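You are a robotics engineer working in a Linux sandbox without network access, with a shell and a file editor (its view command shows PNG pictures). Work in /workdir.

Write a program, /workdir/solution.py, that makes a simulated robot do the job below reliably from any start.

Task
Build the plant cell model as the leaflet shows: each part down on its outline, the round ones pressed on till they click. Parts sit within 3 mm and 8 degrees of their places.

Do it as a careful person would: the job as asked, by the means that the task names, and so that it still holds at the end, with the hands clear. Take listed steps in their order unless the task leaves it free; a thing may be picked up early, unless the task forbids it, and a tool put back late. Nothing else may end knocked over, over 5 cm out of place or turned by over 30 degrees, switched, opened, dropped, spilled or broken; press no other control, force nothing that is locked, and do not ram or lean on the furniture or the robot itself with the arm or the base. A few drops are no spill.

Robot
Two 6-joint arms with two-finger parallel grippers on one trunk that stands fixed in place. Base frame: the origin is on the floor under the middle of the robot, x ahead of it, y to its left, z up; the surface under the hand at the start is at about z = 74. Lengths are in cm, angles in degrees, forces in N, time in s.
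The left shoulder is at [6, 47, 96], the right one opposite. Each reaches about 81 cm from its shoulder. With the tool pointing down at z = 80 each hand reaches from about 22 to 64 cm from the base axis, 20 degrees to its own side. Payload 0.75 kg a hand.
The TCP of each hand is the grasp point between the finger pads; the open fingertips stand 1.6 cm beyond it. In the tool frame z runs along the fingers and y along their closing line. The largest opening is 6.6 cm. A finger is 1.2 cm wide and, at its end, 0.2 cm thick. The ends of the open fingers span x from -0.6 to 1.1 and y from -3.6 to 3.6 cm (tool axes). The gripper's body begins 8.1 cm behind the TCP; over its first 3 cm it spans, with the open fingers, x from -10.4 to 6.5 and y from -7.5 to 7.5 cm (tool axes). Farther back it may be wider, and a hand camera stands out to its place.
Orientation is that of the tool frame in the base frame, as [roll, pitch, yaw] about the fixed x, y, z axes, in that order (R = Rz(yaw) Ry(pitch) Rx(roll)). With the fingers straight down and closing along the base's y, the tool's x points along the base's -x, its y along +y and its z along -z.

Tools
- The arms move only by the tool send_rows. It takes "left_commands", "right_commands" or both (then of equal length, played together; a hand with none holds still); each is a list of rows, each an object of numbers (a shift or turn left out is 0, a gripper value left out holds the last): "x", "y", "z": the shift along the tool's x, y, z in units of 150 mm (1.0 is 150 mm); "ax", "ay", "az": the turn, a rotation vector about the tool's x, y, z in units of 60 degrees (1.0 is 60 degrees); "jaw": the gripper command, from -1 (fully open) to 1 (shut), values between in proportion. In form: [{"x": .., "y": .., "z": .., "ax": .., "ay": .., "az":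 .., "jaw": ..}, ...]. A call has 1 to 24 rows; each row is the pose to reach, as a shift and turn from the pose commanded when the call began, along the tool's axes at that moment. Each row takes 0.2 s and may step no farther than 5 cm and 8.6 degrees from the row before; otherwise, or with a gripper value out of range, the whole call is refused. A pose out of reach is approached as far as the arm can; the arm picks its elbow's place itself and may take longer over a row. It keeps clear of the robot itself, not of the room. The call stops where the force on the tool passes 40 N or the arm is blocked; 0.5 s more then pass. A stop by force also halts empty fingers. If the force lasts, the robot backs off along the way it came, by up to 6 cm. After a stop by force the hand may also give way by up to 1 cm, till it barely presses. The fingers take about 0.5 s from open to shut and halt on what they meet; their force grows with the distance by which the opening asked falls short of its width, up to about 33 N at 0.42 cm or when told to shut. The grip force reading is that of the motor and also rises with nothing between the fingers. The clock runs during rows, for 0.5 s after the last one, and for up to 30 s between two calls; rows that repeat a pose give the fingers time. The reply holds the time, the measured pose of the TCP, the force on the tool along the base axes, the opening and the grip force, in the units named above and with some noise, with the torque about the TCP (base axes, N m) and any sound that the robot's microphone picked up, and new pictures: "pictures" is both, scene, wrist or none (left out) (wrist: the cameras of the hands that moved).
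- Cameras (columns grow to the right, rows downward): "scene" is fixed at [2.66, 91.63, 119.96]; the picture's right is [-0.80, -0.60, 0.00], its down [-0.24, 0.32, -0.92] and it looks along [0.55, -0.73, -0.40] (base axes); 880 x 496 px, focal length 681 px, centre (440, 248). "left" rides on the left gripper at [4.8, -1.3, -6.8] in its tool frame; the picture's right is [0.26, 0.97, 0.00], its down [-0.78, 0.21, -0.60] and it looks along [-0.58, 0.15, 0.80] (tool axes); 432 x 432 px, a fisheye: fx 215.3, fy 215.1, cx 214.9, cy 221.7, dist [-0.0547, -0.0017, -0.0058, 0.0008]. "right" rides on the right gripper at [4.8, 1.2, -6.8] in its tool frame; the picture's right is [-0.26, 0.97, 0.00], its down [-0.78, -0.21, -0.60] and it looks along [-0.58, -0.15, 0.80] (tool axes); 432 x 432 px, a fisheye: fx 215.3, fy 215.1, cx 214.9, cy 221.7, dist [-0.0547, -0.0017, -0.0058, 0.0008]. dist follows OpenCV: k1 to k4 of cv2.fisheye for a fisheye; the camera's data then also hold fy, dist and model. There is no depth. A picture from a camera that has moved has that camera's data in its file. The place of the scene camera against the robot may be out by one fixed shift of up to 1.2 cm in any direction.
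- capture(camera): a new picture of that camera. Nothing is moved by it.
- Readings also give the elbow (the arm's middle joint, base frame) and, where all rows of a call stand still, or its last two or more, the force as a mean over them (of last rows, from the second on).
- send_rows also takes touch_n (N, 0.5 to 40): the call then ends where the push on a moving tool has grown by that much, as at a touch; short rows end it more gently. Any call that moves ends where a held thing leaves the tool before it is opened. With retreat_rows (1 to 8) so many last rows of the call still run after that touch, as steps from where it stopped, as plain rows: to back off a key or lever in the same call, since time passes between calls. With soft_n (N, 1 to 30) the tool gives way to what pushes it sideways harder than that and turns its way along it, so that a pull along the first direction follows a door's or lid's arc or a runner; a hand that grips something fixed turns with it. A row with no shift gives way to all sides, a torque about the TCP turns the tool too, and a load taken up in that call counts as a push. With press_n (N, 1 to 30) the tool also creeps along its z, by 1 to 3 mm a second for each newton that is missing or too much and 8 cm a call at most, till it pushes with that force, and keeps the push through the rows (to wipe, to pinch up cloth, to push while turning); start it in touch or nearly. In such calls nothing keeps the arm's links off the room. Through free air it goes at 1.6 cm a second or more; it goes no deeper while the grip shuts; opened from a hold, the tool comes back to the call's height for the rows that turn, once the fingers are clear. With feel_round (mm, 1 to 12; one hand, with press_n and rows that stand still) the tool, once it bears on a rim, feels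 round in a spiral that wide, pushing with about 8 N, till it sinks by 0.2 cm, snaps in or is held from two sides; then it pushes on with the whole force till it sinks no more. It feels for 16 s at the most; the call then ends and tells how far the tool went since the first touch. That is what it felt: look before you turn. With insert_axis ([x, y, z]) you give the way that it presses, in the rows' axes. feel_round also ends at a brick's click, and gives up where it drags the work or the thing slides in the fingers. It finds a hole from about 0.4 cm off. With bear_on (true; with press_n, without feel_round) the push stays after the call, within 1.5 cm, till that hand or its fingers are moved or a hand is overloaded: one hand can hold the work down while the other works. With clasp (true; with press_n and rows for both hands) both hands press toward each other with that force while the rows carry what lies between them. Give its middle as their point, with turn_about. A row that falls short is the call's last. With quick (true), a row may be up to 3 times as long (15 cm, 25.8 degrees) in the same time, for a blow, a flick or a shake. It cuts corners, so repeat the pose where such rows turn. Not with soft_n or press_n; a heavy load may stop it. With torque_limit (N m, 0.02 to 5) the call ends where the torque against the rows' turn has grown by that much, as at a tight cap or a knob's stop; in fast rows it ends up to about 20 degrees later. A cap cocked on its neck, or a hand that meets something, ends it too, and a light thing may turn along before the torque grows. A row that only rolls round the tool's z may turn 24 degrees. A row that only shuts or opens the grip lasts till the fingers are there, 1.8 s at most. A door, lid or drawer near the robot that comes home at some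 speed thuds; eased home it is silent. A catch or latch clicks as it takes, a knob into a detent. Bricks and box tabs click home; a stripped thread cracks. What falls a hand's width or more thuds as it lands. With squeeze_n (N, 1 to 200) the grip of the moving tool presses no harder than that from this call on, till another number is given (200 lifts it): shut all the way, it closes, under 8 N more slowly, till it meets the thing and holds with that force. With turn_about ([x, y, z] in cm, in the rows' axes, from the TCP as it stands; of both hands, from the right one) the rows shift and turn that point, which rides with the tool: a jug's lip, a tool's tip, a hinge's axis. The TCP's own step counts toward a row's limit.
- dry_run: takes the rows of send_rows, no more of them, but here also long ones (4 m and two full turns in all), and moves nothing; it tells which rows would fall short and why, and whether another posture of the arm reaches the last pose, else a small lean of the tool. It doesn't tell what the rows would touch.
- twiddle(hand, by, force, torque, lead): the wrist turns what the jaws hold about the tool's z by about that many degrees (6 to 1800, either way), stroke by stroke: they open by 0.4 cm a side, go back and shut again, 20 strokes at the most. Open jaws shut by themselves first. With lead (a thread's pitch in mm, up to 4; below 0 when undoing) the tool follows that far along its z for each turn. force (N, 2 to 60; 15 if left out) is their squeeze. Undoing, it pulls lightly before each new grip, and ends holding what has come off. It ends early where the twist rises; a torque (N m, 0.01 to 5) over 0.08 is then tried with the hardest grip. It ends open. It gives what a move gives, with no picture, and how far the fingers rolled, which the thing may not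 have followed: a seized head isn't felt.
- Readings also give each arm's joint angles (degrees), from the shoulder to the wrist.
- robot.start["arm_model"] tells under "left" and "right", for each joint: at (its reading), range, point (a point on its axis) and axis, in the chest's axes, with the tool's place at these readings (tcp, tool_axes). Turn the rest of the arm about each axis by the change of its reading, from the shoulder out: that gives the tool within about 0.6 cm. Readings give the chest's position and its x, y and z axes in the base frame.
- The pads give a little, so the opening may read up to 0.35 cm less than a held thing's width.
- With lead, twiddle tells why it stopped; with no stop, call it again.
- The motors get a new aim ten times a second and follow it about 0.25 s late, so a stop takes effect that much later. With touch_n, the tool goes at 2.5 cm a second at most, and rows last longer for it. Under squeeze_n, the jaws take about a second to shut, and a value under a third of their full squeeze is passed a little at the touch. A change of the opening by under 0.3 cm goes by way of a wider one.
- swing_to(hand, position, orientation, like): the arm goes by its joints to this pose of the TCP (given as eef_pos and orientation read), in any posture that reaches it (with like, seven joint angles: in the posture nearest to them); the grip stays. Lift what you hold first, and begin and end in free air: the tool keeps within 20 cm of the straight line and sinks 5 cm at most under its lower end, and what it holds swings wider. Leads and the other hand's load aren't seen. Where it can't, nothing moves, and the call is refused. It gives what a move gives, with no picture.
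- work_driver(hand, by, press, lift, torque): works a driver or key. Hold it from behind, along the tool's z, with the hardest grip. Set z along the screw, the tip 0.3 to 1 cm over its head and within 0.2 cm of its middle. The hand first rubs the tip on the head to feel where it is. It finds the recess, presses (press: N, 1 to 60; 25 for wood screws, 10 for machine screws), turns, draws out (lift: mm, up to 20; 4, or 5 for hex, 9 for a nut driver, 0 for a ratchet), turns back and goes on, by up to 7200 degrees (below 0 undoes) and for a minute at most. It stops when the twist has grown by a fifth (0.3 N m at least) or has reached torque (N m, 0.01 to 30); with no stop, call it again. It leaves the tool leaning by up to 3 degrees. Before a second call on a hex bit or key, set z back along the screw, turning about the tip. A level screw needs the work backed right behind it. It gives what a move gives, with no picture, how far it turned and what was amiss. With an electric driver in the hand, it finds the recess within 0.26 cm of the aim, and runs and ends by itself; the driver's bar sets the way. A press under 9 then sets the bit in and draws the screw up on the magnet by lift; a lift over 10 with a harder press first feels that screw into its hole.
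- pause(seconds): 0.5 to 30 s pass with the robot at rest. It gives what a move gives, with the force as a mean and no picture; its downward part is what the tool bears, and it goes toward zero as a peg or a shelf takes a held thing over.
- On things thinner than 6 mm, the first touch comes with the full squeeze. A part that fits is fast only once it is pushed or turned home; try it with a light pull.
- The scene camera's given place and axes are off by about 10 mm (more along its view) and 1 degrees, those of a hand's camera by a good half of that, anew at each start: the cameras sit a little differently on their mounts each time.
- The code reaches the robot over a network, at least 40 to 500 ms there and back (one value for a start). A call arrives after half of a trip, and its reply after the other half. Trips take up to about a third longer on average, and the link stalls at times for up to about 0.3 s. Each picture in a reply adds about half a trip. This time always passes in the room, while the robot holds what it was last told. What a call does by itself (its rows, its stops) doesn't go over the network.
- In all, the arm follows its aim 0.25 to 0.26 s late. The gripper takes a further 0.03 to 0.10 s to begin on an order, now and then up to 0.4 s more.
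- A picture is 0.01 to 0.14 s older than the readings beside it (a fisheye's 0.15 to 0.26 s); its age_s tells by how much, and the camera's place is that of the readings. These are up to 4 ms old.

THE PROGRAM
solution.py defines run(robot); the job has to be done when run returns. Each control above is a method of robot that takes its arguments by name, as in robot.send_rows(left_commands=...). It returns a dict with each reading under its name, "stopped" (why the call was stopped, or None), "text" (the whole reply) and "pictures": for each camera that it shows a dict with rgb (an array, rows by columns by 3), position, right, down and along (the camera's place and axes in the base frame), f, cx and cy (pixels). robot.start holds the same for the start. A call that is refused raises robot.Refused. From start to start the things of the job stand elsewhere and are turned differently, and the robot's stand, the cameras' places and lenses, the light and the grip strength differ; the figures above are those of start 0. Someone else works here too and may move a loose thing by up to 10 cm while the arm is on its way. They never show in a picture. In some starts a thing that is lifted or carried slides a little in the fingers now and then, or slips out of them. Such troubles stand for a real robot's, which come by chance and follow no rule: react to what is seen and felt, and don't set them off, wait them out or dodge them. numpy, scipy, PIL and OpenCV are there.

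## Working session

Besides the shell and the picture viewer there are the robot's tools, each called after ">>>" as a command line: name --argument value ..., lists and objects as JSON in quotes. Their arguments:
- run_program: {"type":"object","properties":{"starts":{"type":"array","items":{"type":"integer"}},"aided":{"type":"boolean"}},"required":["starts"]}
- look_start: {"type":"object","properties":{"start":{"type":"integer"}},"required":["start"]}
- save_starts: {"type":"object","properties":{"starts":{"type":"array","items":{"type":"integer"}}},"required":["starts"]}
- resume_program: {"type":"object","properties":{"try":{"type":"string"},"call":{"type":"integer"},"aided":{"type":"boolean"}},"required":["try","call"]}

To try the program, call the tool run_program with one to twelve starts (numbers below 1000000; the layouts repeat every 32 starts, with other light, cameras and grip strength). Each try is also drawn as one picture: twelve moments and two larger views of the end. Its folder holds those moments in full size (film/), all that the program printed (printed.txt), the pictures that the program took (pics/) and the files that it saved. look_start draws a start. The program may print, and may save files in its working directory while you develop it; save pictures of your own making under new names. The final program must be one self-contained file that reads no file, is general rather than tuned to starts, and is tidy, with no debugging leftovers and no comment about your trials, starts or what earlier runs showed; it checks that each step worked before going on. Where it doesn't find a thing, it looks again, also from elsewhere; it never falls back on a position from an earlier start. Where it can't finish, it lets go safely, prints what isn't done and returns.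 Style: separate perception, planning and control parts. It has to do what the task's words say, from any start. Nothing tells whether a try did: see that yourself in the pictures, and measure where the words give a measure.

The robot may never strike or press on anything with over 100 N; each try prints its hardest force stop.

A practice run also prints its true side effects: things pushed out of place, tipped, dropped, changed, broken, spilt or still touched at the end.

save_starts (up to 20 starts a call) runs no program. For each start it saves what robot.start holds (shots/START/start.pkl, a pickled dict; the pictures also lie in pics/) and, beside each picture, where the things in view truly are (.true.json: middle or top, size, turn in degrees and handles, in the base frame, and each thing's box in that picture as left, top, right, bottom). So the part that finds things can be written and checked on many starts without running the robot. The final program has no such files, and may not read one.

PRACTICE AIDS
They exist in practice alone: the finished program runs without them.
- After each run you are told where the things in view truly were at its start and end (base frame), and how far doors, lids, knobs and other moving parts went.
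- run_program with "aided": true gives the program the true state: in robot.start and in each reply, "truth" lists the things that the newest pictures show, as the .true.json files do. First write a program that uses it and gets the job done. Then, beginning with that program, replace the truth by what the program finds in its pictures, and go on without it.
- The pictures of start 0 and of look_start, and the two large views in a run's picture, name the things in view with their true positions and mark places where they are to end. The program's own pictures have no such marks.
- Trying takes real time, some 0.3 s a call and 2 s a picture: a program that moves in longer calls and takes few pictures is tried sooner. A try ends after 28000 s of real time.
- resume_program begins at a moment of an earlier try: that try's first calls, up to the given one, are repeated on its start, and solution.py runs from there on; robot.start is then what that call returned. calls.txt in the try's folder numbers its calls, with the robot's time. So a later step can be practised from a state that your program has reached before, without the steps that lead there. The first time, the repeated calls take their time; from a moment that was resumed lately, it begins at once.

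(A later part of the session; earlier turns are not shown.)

```bash
cd /workdir && cat src/70_arm.py src/50_kin.py; cat mk.sh l.sh
```

```text
# ======================================================================
# Control: one arm
# ======================================================================

class Arm:
    """Moves one hand between true poses, allowing for the sag and friction of its joints."""

    SAG = np.array([0.0, 1.49, 0.34, 0.35, 0.15, 0.0])
    FRICTION = np.array([0.15, 0.35, 0.24, 0.18, 0.28, 0.18])
    LOADED_FRICTION = np.array([0.0, 0.9, 0.24, 0.0, 0.0, 0.0])
    ROWS_PER_CALL = 24

    def __init__(self, robot, side):
        start, picture = robot.start, robot.start["pictures"][side]
        self.robot, self.side, self.outward = robot, side, 1 if side == "left" else -1
        self.kinematics = Kinematics(start["arm_model"][side], np.array(start["chest position"]))
        self.lens = Lens(picture)
        self.last_sound, self.trim = None, np.zeros(6)
        self._note(start)
        left, _, right = np.linalg.svd(np.array([picture["right"], picture["down"], picture["along"]]).T)
        self.model = ArmModel(self.kinematics, inverse(self.read_pose) @ frame(picture["position"], left @ right))
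        self.aim, self.aim_known = self.read_pose, False

    def _note(self, reply):
        axes = Rotation.from_euler("xyz", reply[self.side + "_orientation"], degrees=True).as_matrix()
        self.read_pose = frame(reply[self.side + "_eef_pos"], axes)
        self.joints = self.kinematics.inverse(self.read_pose)
        angles = np.delete(reply[self.side + "_joint angles"], 2)
        if angles[2] < 35 or angles[4] < 8:
            self.joints = angles
        self.gap = reply[self.side + "_finger_gap"]
        self.stopped = reply.get("stopped") or next((key for key in reply if "out of reach" in key), None)
        self.last_sound = reply.get("heard") or self.last_sound

    @property
    def tool(self):
        return self.model.tool(self.joints)

    @property
    def camera(self):
        return self.model.camera(self.joints)

    def heading_to(self, point):
        return bearing(point[:2] - self.kinematics.shoulder[:2])

    def shoot(self, base):
        rgb = self.robot.capture(camera=self.side)["pictures"][self.side]["rgb"]
        return View(rgb, self.lens, self.camera, Fingers(self.model.mount, self.gap), base)

    def _sag(self, joints):
        leverage = self.kinematics.leverage(joints)
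        return self.SAG * leverage + self.trim, self.FRICTION + self.LOADED_FRICTION * abs(leverage)

    def _play(self, commands, gap=None, **options):
        """Sends commanded joint angles as rows; False if the robot stopped on the way."""
        poses = []
        for pose in map(self.kinematics.forward, commands):
            last = poses[-1] if poses else self.aim
            step = twist_of(inverse(last) @ pose)
            count = int(max(np.linalg.norm(step[:3]) / 4.8, np.linalg.norm(step[3:]) / 8.4)) + 1
            poses += [last @ twist(step * k / count) for k in range(1, count + 1)]
        for first in range(0, len(poses), self.ROWS_PER_CALL):
            batch = poses[first:first + self.ROWS_PER_CALL]
            if not self._send([twist_of(inverse(self.aim) @ pose) for pose in batch], gap, **options):
                return False
            self.aim = batch[-1]
        return True

    def _send(self, steps, gap=None, **options):
        rows = [dict(zip(("x", "y", "z", "ax", "ay", "az"), (step / (15, 15, 15, 60, 60, 60)).tolist())) for step in steps]
        if gap is not None:
            rows = [dict(row, jaw=float(np.clip(1 - 2 * gap / WIDEST_GAP, -1, 1))) for row in rows]
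        return self._call(self.robot.send_rows, **{self.side + "_commands": rows}, **options)

    def _call(self, control, **arguments):
        try:
            self._note(control(**arguments))
        except self.robot.Refused as refusal:
            self.stopped = str(refusal)
            return False
        if self.stopped:
            self._lose_aim()
        return not self.stopped

    def _lose_aim(self):
        """After a stop or a press, the commanded pose is known only roughly."""
        self.aim, self.aim_known = self.kinematics.forward(self.joints - self._sag(self.joints)[0]), False

    def follow(self, path, gap=None, free=False):
        """Goes through joint angles, each joint led by its friction, and eases the lead off at the end.

        In free air, what is left over trims the next commands.
        """
        commands, last, lead = [], self.joints, 0
        for joints in path:
            sag, friction = self._sag(joints)
            lead = lead if joints is last else friction * np.clip((joints - last) / 0.04, -1, 1)
            commands.append(joints - sag + lead)
            last = joints
        commands += commands[-1:] * 2 + [last - sag]
        idle = np.ptp([self.joints, *path], axis=0) < 1e-6
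        arrived = self._play(np.where(idle, self.kinematics.inverse(self.aim), commands), gap)
        if arrived and free:
            self.trim = np.clip(self.trim + 0.4 * np.clip(self.joints - last, -0.5, 0.5), -0.8, 0.8)
        return arrived

    def line(self, start, end, step):
        shift, swing = end[:3, 3] - start[:3, 3], turn_of(end[:3, :3] @ start[:3, :3].T)
        count = int(max(np.linalg.norm(shift) / step, np.linalg.norm(swing) / 7.5)) + 1
        return [self.model.joints(frame(start[:3, 3] + shift * k / count, turn(swing * k / count) @ start[:3, :3]))
                for k in range(1, count + 1)]

    def move(self, pose, step=1.5, free=False):
        return self.follow(self.line(self.tool, pose, step), free=free)

    def _rates(self, point):
        """Shift of a point of the tool, and turn of the tool, per degree of each joint."""
        jacobian = self.kinematics.jacobian(self.joints)
        return jacobian[:3] + np.radians(np.cross(jacobian[3:].T, self.tool[:3, :3] @ point)).T, jacobian[3:]

    def _creep(self, change, distance, free=False):
        return self.follow([self.joints + share * change for share in np.linspace(0, 1, int(distance / 0.3) + 2)[1:]], free=free)

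    def nudge(self, pose, point, free=True):
        """Brings a point of the tool to where a pose nearby has it, by the joints that move most finely."""
        tool, (shifts, swings) = self.tool, self._rates(point)
        shift, swing = carry(pose, point) - carry(tool, point), turn_of(pose[:3, :3] @ tool[:3, :3].T)
        for used in ([3, 4, 5], [1, 3, 4, 5], [0, 1, 4, 5]):
            change = np.zeros(6)
            change[used] = np.linalg.lstsq(np.vstack([5 * shifts[:2], shifts[2], swings[2]])[:, used],
                                           np.r_[5 * shift[:2], shift[2], swing[2]], rcond=None)[0]
            if abs(shifts[2] @ change - shift[2]) < 0.1 and np.linalg.norm(swings @ change - swing) < 1.5:
                return self._creep(change, np.linalg.norm(shift), free)
        return self.move(pose, 0.4, free)

    def sinking_way(self, point):
        """The line, per cm of height, on which the shoulder alone moves a point of the tool."""
        way = self._rates(point)[0][:, 1]
        return way / way[2]

    def sink(self, point, depth):
        """Lowers a point of the tool by the shoulder alone, so that friction can't bend its way."""
        return self._creep(-depth / self._rates(point)[0][2, 1] * np.eye(6)[1], depth)

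    def settle(self, pose, point, tolerance, tries=5):
        """Brings a point of the tool into place, within a tolerance as seen from above."""
        for _ in range(tries):
            miss = carry(pose, point) - carry(self.tool, point)
            if np.linalg.norm(miss * (1, 1, 0.4)) < tolerance:
                break
            if not (self.nudge(pose, point) if np.linalg.norm(miss) < 0.6 else self.move(pose, 0.8, free=True)):
                return False
        return True

    def arc(self, start, end):
        """Tool poses from one to another by way of the joints, with the height on a straight ramp."""
        first, last = self.model.joints(start), self.model.joints(end)
        count = int(max(np.linalg.norm(end[:3, 3] - start[:3, 3]) / 3.5, abs(last - first).max() / 7.0)) + 1
        shares = np.linspace(0, 1, count + 1)
        poses = np.array([self.model.tool(first + share * (last - first)) for share in shares])
        poses[:, 2, 3] = start[2, 3] + shares * (end[2, 3] - start[2, 3])
        return poses

    def travel(self, goal, height, gap=None):
        """Rises to a clear height, goes over and comes straight down to the goal."""
        up, over = (raised(end, max(height - end[2, 3], 0)) for end in (self.tool, goal))
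        if not self.aim_known:
            self.move(raised(up, 1))
            self.swing(self.tool)
        path = self.line(self.tool, up, 1.8)
        path += path[-1:] + [self.model.joints(pose) for pose in self.arc(up, over)[1:]]
        if over[2, 3] > goal[2, 3] + 0.2:
            path += path[-1:] + self.line(over, goal, 1.8)
        self.trim = self.trim / 2
        if self.follow(path, gap, free=True):
            return True
        if "out of reach" in self.stopped and self.tool[2, 3] > height - 1.5:
            self.move(raised(self.tool, 5))
            return self.swing(raised(over, 5)) and self.follow(self.line(self.tool, goal, 1.8), gap)
        return False

    def swing(self, pose):
        """Goes by the joints through free air; afterwards the commanded pose is known again."""
        joints = self.model.joints(pose)
        command = joints - self.SAG * self.kinematics.leverage(joints)
        aim = self.kinematics.forward(command)
        angles = Rotation.from_matrix(aim[:3, :3]).as_euler("xyz", degrees=True)
        if self._call(self.robot.swing_to, hand=self.side, position=aim[:3, 3].tolist(), orientation=angles.tolist(),
                      like=np.insert(command, 2, 0).tolist()):
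            self.aim, self.aim_known, self.trim = aim, True, np.zeros(6)
        return not self.stopped

    def feel_in(self, force):
        """Presses straight down, and feels round for the way in if the load doesn't sink at once."""
        down = self.read_pose[:3, :3].T @ (0, 0, -1)
        self._send([np.zeros(6)], press_n=force, feel_round=5, insert_axis=down.tolist())
        self._lose_aim()

    def grip(self, gap, squeeze=200):
        return self._send([np.zeros(6)], gap, squeeze_n=squeeze)


# ======================================================================
# The arms' geometry and its calibration
# ======================================================================

class Kinematics:
    """One arm's geometry as its motors read it."""

    def __init__(self, model, chest):
        upright, points, axes, limits = np.eye(4), [], [], []
        for angle, point, axis, span in zip(model["at"], model["point"], model["axis"], model["range"]):
            if any(axis):
                points.append(carry(upright, point) + chest)
                axes.append(np.round(upright[:3, :3] @ axis))
                limits.append(span)
                upright = upright @ self._about(np.array(point), -angle * unit(np.array(axis)))
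        self.points, self.axes, self.limits = np.array(points), np.array(axes), np.array(limits)
        self.tip = carry(upright, model["tcp"]) + chest
        self.shoulder = self.points[1]
        upper = self.points[2] - self.shoulder
        self.upper_arm, self.crank = np.hypot(upper[0], upper[2]), bearing((upper[2], upper[0]))
        self.forearm = self.points[4, 2] - self.points[2, 2]
        self.hand = self.tip[2] - self.points[4, 2]

    @staticmethod
    def _about(point, vector):
        axes = turn(vector)
        return frame(point - axes @ point, axes)

    def chain(self, joints):
        """The tool's pose, and a point and the axis of each joint."""
        pose, points, axes = np.eye(4), [], []
        for angle, point, axis in zip(joints, self.points, self.axes):
            points.append(carry(pose, point))
            axes.append(pose[:3, :3] @ axis)
            pose = pose @ self._about(point, angle * axis)
        return pose @ frame(self.tip), np.array(points), np.array(axes)

    def forward(self, joints):
        return self.chain(joints)[0]

    def wrist(self, pose):
        """From the shoulder to the wrist."""
        return pose[..., :3, 3] - self.hand * pose[..., :3, 2] - self.shoulder

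    def inverse(self, pose):
        """Joint angles of a pose, or of a stack of poses, elbow up; the arm stretches toward a pose out of reach."""
        x, y, z = np.moveaxis(self.wrist(pose), -1, 0)
        a, b = self.upper_arm, self.forearm
        bend = np.arccos(np.clip((x * x + y * y + z * z - a * a - b * b) / (2 * a * b), -1, 0.985))
        waist, lift = bearing((x, y)), bearing((z, np.hypot(x, y))) - bearing((a + b * np.cos(bend), b * np.sin(bend)))
        forearm = tool_axes(waist, 180 - lift - np.degrees(bend))
        rest = np.moveaxis(np.swapaxes(forearm, -1, -2) @ pose[..., :3, :3], (-2, -1), (0, 1))
        hand = bearing(rest[:2, 2]), bearing((rest[2, 2], np.hypot(*rest[:2, 2]))), bearing((-rest[2, 0], rest[2, 1]))
        return np.stack([waist, lift - self.crank, np.degrees(bend) + self.crank, *hand], -1) * self.axes.sum(1)

    def jacobian(self, joints):
        """Shift (cm) and turn (degrees) of the tool per degree of each joint."""
        pose, points, axes = self.chain(joints)
        return np.c_[np.radians(np.cross(axes, pose[:3, 3] - points)), axes].T

    def leverage(self, joints):
        """The lever of the hand's weight about each joint, about 1 when stretched out."""
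        pose, points, axes = self.chain(joints)
        middle = pose[:3, 3] - self.hand / 2 * pose[:3, 2]
        return (np.cross(middle - points, (0, 0, -1)) * axes).sum(1) / (1, 50, 30, 10, 10, 10)


class ArmModel:
    """Where a hand and its camera truly are for given readings: joint offsets, sag and the camera's seat."""

    SPREAD = np.r_[1.5, 1.0, 1.0, 3.0, 2.0, 3.0,
                   1e-3, 0.4, 0.4, 0.5, 0.5, 1e-3,
                   0.5, 0.5, 0.9, 0.6, 0.6, 0.6]

    def __init__(self, kinematics, mount):
        self.kinematics, self.given_mount = kinematics, mount
        self.values = np.zeros(len(self.SPREAD))

    @property
    def mount(self):
        return self.given_mount @ twist(self.values[12:])

    @property
    def offsets(self):
        return self.values[:6]

    def bias(self, joints):
        return self.offsets + self.values[6:12] * self.kinematics.leverage(joints)

    def tool(self, joints):
        return self.kinematics.forward(joints + self.bias(joints))

    def camera(self, joints):
        return self.tool(joints) @ self.mount

    def joints(self, tool):
        true = self.kinematics.inverse(tool)
        return true - self.bias(true)


class Calibration:
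    """Fits the arms' models to sights of the cell base, which lies level on the table."""

    def __init__(self, models):
        self.models = models
        self.sights = []
        self.series = 0

    def add_sight(self, model, joints, base_in_camera):
        self.sights.append((model, joints, model.kinematics.leverage(joints), base_in_camera, self.series))

    def note_base_moved(self):
        self.series += 1

    def _misses(self, all_values):
        values_of = dict(zip(self.models, np.split(all_values, len(self.models))))
        misses, groups = [], {}
        for model, joints, leverage, base_in_camera, series in self.sights:
            values = values_of[model]
            tool = model.kinematics.forward(joints + values[:6] + values[6:12] * leverage)
            base = tool @ model.given_mount @ twist(values[12:]) @ base_in_camera
            misses += [(base[2, 3] - FLOOR_Z) / 0.12, *(np.degrees(base[:2, 2]) / 0.25)]
            groups.setdefault(series, []).append(base)
        for bases in groups.values():
            places = np.array([[*base[:2, 3], yaw_of(inverse(bases[0]) @ base)] for base in bases])
            misses += list(((places - places.mean(0)) / (0.15, 0.15, 0.35)).ravel())
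        return np.array(misses)

    def solve(self):
        values = np.concatenate([model.values for model in self.models])
        spread = np.tile(ArmModel.SPREAD, len(self.models))
        for tolerance in (20, 4, 2):
            misses = self._misses(values)
            jacobian = np.stack([self._misses(values + 1e-4 * step) - misses for step in np.eye(len(values))], 1) * 1e4
            trust = 1 / (1 + np.square(misses / tolerance))
            normal = jacobian.T @ (jacobian * trust[:, None]) + np.diag(spread ** -2)
            values = values - np.linalg.solve(normal, jacobian.T @ (trust * misses) + values / spread ** 2)
        for model, part in zip(self.models, np.split(values, len(self.models))):
            model.values = part


#!/bin/bash
cd /workdir; for f in src/*.py; do python3 -c "import sys;print(open('$f').read().strip()+'\n\n')"; done | python3 -c "import sys;print(sys.stdin.read().strip())" > final.py
if [ "$1" = final ]; then cp final.py solution.py; else cat final.py dev/trace.py $1 > solution.py; fi
python3 -c "exec(open('solution.py').read())" && wc -l solution.py
#!/bin/bash
cd /workdir; python3 dev/l1.py "$@" | sed -E 's/INSPECT (s[01][.0-9]+ ){15}INSPECTED 15//' | grep -vE '^ *[0-9]+ [a-z]+ [LR] t[0-9]+ (SET *|FIT[0-9]+ t[0-9]+ (v[-.0-9]+ |snap |s[01][.0-9]+ ){1,7}OK *)$' | sed -E 's/(s[01]\.[0-9]+ ){6,}/.. /' | grep -v '^$' | cut -c1-${W:-260}
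```

```bash
cd /workdir && cat dev/trace.py dev/stress.py dev/rec.py; W=400 ./l.sh 019_start103 | tail -30
```

```text
# ---- development only ----
import pickle, time, traceback
np.set_printoptions(precision=2,suppress=True,linewidth=220)
LIMIT=950
class Rec:
    def __init__(s,robot): s._r=robot; s.start=robot.start; s.Refused=robot.Refused; s.f=open('log.txt','w',buffering=1); s.truth=robot.start.get('truth'); s.t0=time.time(); s.clock=0; s.n=0; s.calls=[]; s.views=[]; s.last={}
    def __getattr__(s,n):
        f=getattr(s._r,n)
        def g(**k):
            if s.n>LIMIT: raise RuntimeError('too long')
            r=f(**k); s.n+=1; s.clock=r.get('clock',s.clock)
            if n!='capture': s.last=r
            s.calls.append((n,k,{a:b for a,b in r.items() if a not in('pictures','truth') and (a!='text' or 'press_n' in k)}))
            if n=='capture': s.truth=r.get('truth')
            o=[v for a,v in r.items() if 'out of reach' in a]
            if r.get('stopped') or r.get('heard') or o: s.p('   !',n,(r.get('stopped') or '').split(': ',1)[-1][:50],r.get('heard') or '',*o)
            return r
        return g
    def p(s,*a): print(f'{s.n:4d} {s.clock:4.0f}',*a,file=s.f)
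R=None; BLD=None
def _wrap(owner,name,before=None,after=None):
    f=owner[name] if isinstance(owner,dict) else getattr(owner,name)
    def g(*a,**k):
        if before: before(*a,**k)
        try: r=f(*a,**k)
        except Setback as e:
            if not hasattr(e,'told'): e.told=1; R.p('SETBACK',name,e)
            raise
        if after: after(r,*a,**k)
        return r
    if isinstance(owner,dict): owner[name]=g
    else: setattr(owner,name,g)
def _pose(T): return f"({T[0,3]:.1f},{T[1,3]:.1f},{T[2,3]:.2f} y{yaw_of(T):.0f} l{lean_of(T):.0f})"
def _tool(T): return f"h{bearing(-T[:2,0]):.0f} t{tilt_of(T):.0f}"
def _true(kind,T):
    ts=[t for t in R.truth or [] if kind.name in t['name']]
    if not ts: return ''
    t=min(ts,key=lambda t:np.linalg.norm(np.array(t['centre'])-T[:3,3])); B=[b for b in R.truth if 'base' in b['name']]
    s=f"TRUE {t['centre'][:2]} z{t['foot_top_z'][0]} y{t['yaw']:.0f} l{t['tilt']}"
    if B:
        c=carry(inverse(level_frame(*B[0]['centre'][:2],76,B[0]['yaw'])),t['centre']); sl=min([x for x in SLOTS if x.kind==kind],key=lambda x:np.hypot(x.x-c[0],x.y-c[1]))
        if np.hypot(sl.x-c[0],sl.y-c[1])<3: s+=f" slot{c[:2]-(sl.x,sl.y)} {wrap(t['yaw']-B[0]['yaw']-sl.yaw,180):.0f}"
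    return s
def _shot(r,arm,base):
    import inspect
    R.views.append(dict(n=R.n,h=arm.side,rgb=r.rgb.astype(np.uint8),joints=arm.joints,gap=arm.gap,values=arm.model.values.copy(),given=arm.model.given_mount,base=BLD.bench.base.copy(),placed=[SLOTS.index(x) for x in BLD.bench.placed],truth=R.truth,by=[f.function for f in inspect.stack(0)[1:9] if f.function not in('g','look')][:3],notes=[]))
def _note(*a): R.views[-1]['notes'].append(a)
_wrap(Arm,'shoot',after=_shot)
def _survey(r,s):
    R.p('base',_pose(s.bench.base),'sights',len(s.calibration.sights),'worst',np.sort(abs(s.calibration._misses(np.concatenate([m.values for m in s.calibration.models]))))[-3:])
    for k in KINDS: R.p('  ',k.name[:6],*[f"{_pose(p.pose)}{p.sureness:.2f}" for p in s.bench.parts if p.kind==k])
_wrap(Survey,'map_table',after=_survey)
_wrap(Survey,'look_for',before=lambda s,k:len(s.bench.sure(k))<s.bench.wanted(k) and R.p('LOOK FOR',k.name))
_wrap(Survey,'inspect',before=lambda s:R.p('INSPECT'),after=lambda r,s:R.p('INSPECTED',len(s.bench.placed)))
_wrap(PullPlanner,'best',after=lambda r,s:R.p('pull',round(r.distance,1),r.arm and r.arm.side,[p.kind.name for p in r.blockers]))
_wrap(Handling,'pull_base',after=lambda r,s,p:R.p('pulled',_pose(s.bench.base)))
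_wrap(Handling,'take',before=lambda s,p:R.p('TAKE',p.part.kind.name,p.arm.side,_pose(p.part.pose),_tool(p.part.pose@p.grip),f"skew {wrap(bearing(-p.grip[:2,0]),180)*(not p.part.kind.round):.0f} gap {p.gap:.1f}/{p.height} cost {p.cost:.1f}"),after=lambda r,s,p:R.p('  held',r.held[:3,3],'gap',r.arm.gap))
def _rs(r,v,kind,guess,*a): _note('standing',kind.name,guess,r[0],r[1]); R.p('    stand',R.views[-1]['by'][0][:9],twist_of(inverse(guess)@r[0])[[0,1,2,5]],f'{r[1]:.2f}',_pose(r[0]),_true(kind,r[0]))
_wrap(globals(),'refit_standing',after=_rs)
def _rh(r,v,kind,held): _note('held',kind.name,held,r[0],r[1]); R.p('    inhand',twist_of(inverse(held)@r[0]),f'{r[1]:.2f}')
_wrap(globals(),'refit_held',after=_rh)
def _loc(r,s,v,*a):
    if r is None: R.p('    NO BASE')
    else: _note('base',r.pose,r.hits,r.support); R.fit=r
_wrap(BaseTracker,'locate',after=_loc)
_wrap(Fitting,'_sight',after=lambda r,s:R.p('    sight',s.load.miss(s.goal),R.fit.hits,f'{R.fit.support:.2f}'))
_wrap(Fitting,'run',before=lambda s:R.p('FIT',SLOTS.index(s.slot),_tool(s.load.tool_for(s.goal))),after=lambda r,s:R.p('  OK' if s.slot in s.bench.placed else '  NOT OK',SLOTS.index(s.slot),_true(s.slot.kind,s.goal)))
FIT=None
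_wrap(Fitting,'_enter',before=lambda s:globals().__setitem__('FIT',s),after=lambda r,s:r and R.p('    lower 0',s.load.miss(s.goal)[:3],R.last[s.arm.side+'_wrist_force']))
_wrap(Arm,'sink',before=lambda s,*a:R.p('    hover',FIT.load.miss(FIT._hover)[:3]),after=lambda r,s,*a:R.p('    lower 1',FIT.load.miss(FIT.goal)[:3],R.last[s.side+'_wrist_force']))
_wrap(Arm,'feel_in',after=lambda r,s,f:R.p('    feel',f,[v for k,v in R.last.items() if 'went since' in k]))
_wrap(Arm,'settle',after=lambda r,s,p,pt,*a,**k:R.p('    settle',carry(s.tool,pt)-carry(p,pt)))
_wrap(Handling,'set_down',before=lambda s,l,p:R.p('SET',_pose(p),_tool(l.tool_for(p))))
_wrap(globals(),'seat_support',after=lambda r,*a:R.p('    seat',round(r,2)))
_wrap(Handling,'check')
for _n in('_fill','_advance','_move_part','_bring_base_in_reach'): _wrap(Builder,_n)
_wrap(Builder,'build',before=lambda s:globals().__setitem__('BLD',s))
_run=run
def run(robot):
    global R
    R=Rec(robot)
    try: _run(R)
    except BaseException: R.p(traceback.format_exc()); print('CRASH')
    finally:
        R.p('END placed',len(BLD.bench.placed),'real',round(time.time()-R.t0),'cpu',round(time.process_time()),'pics',len(R.views))
        st={k:v for k,v in robot.start.items()}
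        pickle.dump(dict(start=st,views=R.views,calls=R.calls),open('rec.pkl','wb'))
# ---- development only: ploughed parts and my own low drops ----
LIMIT=1000; RNG=None; DROPS=0
_best=PullPlanner.best
PullPlanner.best=lambda s: replace(_best(s),blockers=())
def _rng(arm):
    global RNG
    if RNG is None: RNG=np.random.default_rng(int(abs(arm.joints).sum()*1000)%9999)
    return RNG
def _drop(load):
    arm=load.arm; R.p('DROPPED',load.kind.name); arm.grip(min(load.width+1,6.6)); arm.move(raised(arm.tool,4)); arm.grip(0); arm.stopped='the held thing left the tool'
_carry=Handling.carry
def _c(s,load,pose):
    if not hasattr(load,'tried'):
        load.tried=1
        if _rng(load.arm).random()<.08:
            load.arm.move(shifted(load.arm.tool,(.5,.5,1.3))); _drop(load); s.check(load)
    return _carry(s,load,pose)
Handling.carry=_c
_enter=Fitting._enter
def _e(s):
    global DROPS
    if DROPS<2 and not hasattr(s,'tried') and _rng(s.arm).random()<.12:
        DROPS+=1; s.arm.move(shifted(s.arm.tool,(*RNG.normal(0,.5,2),-.2))); _drop(s.load); s.handling.check(s.load)
    s.tried=1
    return _enter(s)
Fitting._enter=_e
from show import *
def getrec(run):
    D=pickle.load(open(f'/workdir/runs/{run}/rec.pkl','rb')); st=D['start']
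    D['kin']={h:Kinematics(st['arm_model'][h],np.array(st['chest position'])) for h in ('left','right')}
    D['lens']={h:getlens(st['pictures'][h]) for h in ('left','right')}
    D['byn']={e['n']:e for e in D['views']}
    return D
def rmodel(D,e):
    m=ArmModel(D['kin'][e['h']],e['given']); m.values=e['values']; return m
def rview(D,e):
    m=rmodel(D,e); return View(e['rgb'],D['lens'][e['h']],m.camera(e['joints']),Fingers(m.mount,e['gap']),e['base'])
def rpic(D,e,s=2,box=(60,60,372,372),g=.8,notes=True):
    v=rview(D,e); o=np.array(box[:2])
    im=big((e['rgb'][box[1]:box[3],box[0]:box[2]]/255.)**g*255,s)
    for n in e['notes'] if notes else ():
        if n[0] in('standing','held'):
            k=K[n[1]]; pose=inverse(v.pose)@n[3] if n[0]=='standing' else inverse(v.fingers.mount)@n[3]
            dots(im,v.lens.pixels(carry(pose,SHAPES[k].edges(pose)[0]))-o,s,(0,255,255),.7)
        if n[0]=='base':
            dots(im,v.lens.pixels(carry(n[1],TR.outline[::2]))-o,s,(255,0,255),.5)
    cv2.putText(im,f"{e['n']} {e['by'][0]}",(2,12),0,.45,(0,0,255),1); return im
TR=BaseTracker()
if __name__=='__main__':
    D=getrec(sys.argv[1]); ns=[int(a) for a in sys.argv[4:]]; cols=int(sys.argv[2]); s=float(sys.argv[3])
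    box=tuple(map(int,os.environ.get('BOX','60,60,372,372').split(',')))
    es=[min(D['views'],key=lambda e:abs(e['n']-n)) for n in ns]
    save('r',grid([rpic(D,e,s,box,notes=not os.environ.get('RAW')) for e in es],cols))
  79 LOOK 
 133 vesicl L t10 !142 row 1 (row 1: the arm would SB(145):the fingers didn't get round the vesicle 
 145 vesicl L t15 !150 row 3 (row 3: the arm would SB(153):the fingers didn't get round the vesicle 
 153 vesicl L t15 !158 row 3 (row 3: the arm would SB(161):the fingers didn't get round the vesicle 
 161 vesicl L t15 !166 row 4 (row 4: the arm would SB(169):the fingers didn't get round the vesicle NB NB NB NB NB NB pull 0.0 None 
 188 vesicl L t0 SB(192):the vesicle wasn't seen where it was 
 192 LOOK 
 194 vesicl L t25 SB(197):the vesicle wasn't seen where it was 
 197 LOOK 
 200 vesicl L t0 !203 the force on the tool passed its SB(206):the fingers didn't get round the vesicle 
 206 vesicl L t15 SB(211):the vesicle wasn't seen where it was 
 211 LOOK 
 213 vesicl L t0 !216 the force on the tool passed its SB(219):the fingers didn't get round the vesicle NB NB NB NB NB NB pull 0.0 None 
 238 vesicl L t10 SB(242):the vesicle wasn't seen where it was 
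 242 LOOK 
 244 vesicl L t0 !253 the force on the tool passed its SB(256):the fingers didn't get round the vesicle 
 256 vesicl L t0 !262 the force on the tool passed its SB(265):the fingers didn't get round the vesicle 
 265 vesicl L t0 SB(270):the vesicle wasn't seen where it was 
 270 LOOK 
 272 vesicl L t0 !275 the force on the tool passed its SB(278):the fingers didn't get round the vesicle NB NB NB NB NB NB pull 0.0 None 
 471 mitoch R t0 FIT8 t0 DROPPED mitochondrion SB(491):the mitochondrion slipped out 
 491 LOOK 
 605 chloro R t0 FIT11 t0 DROPPED chloroplast SB(628):the chloroplast slipped out 
 628 LOOK 
 630 chloro R t0 FIT11 t0 [inhand 643 .61,.08,1.02,-1.02,8.91,3.08] SB(643):the cell base or the held part has moved SET 
 702 vacuol R t10 FIT14 t10 !712 the held thing left the tool; the SB(714):the vacuole slipped out 
 714 LOOK 
 720 vacuol R t10 FIT14 t10 !728 the held thing left the tool; the SB(730):the vacuole slipped out 
 730 LOOK 
 767 1645 END placed 15 real 2066 cpu 322 pics 251
```

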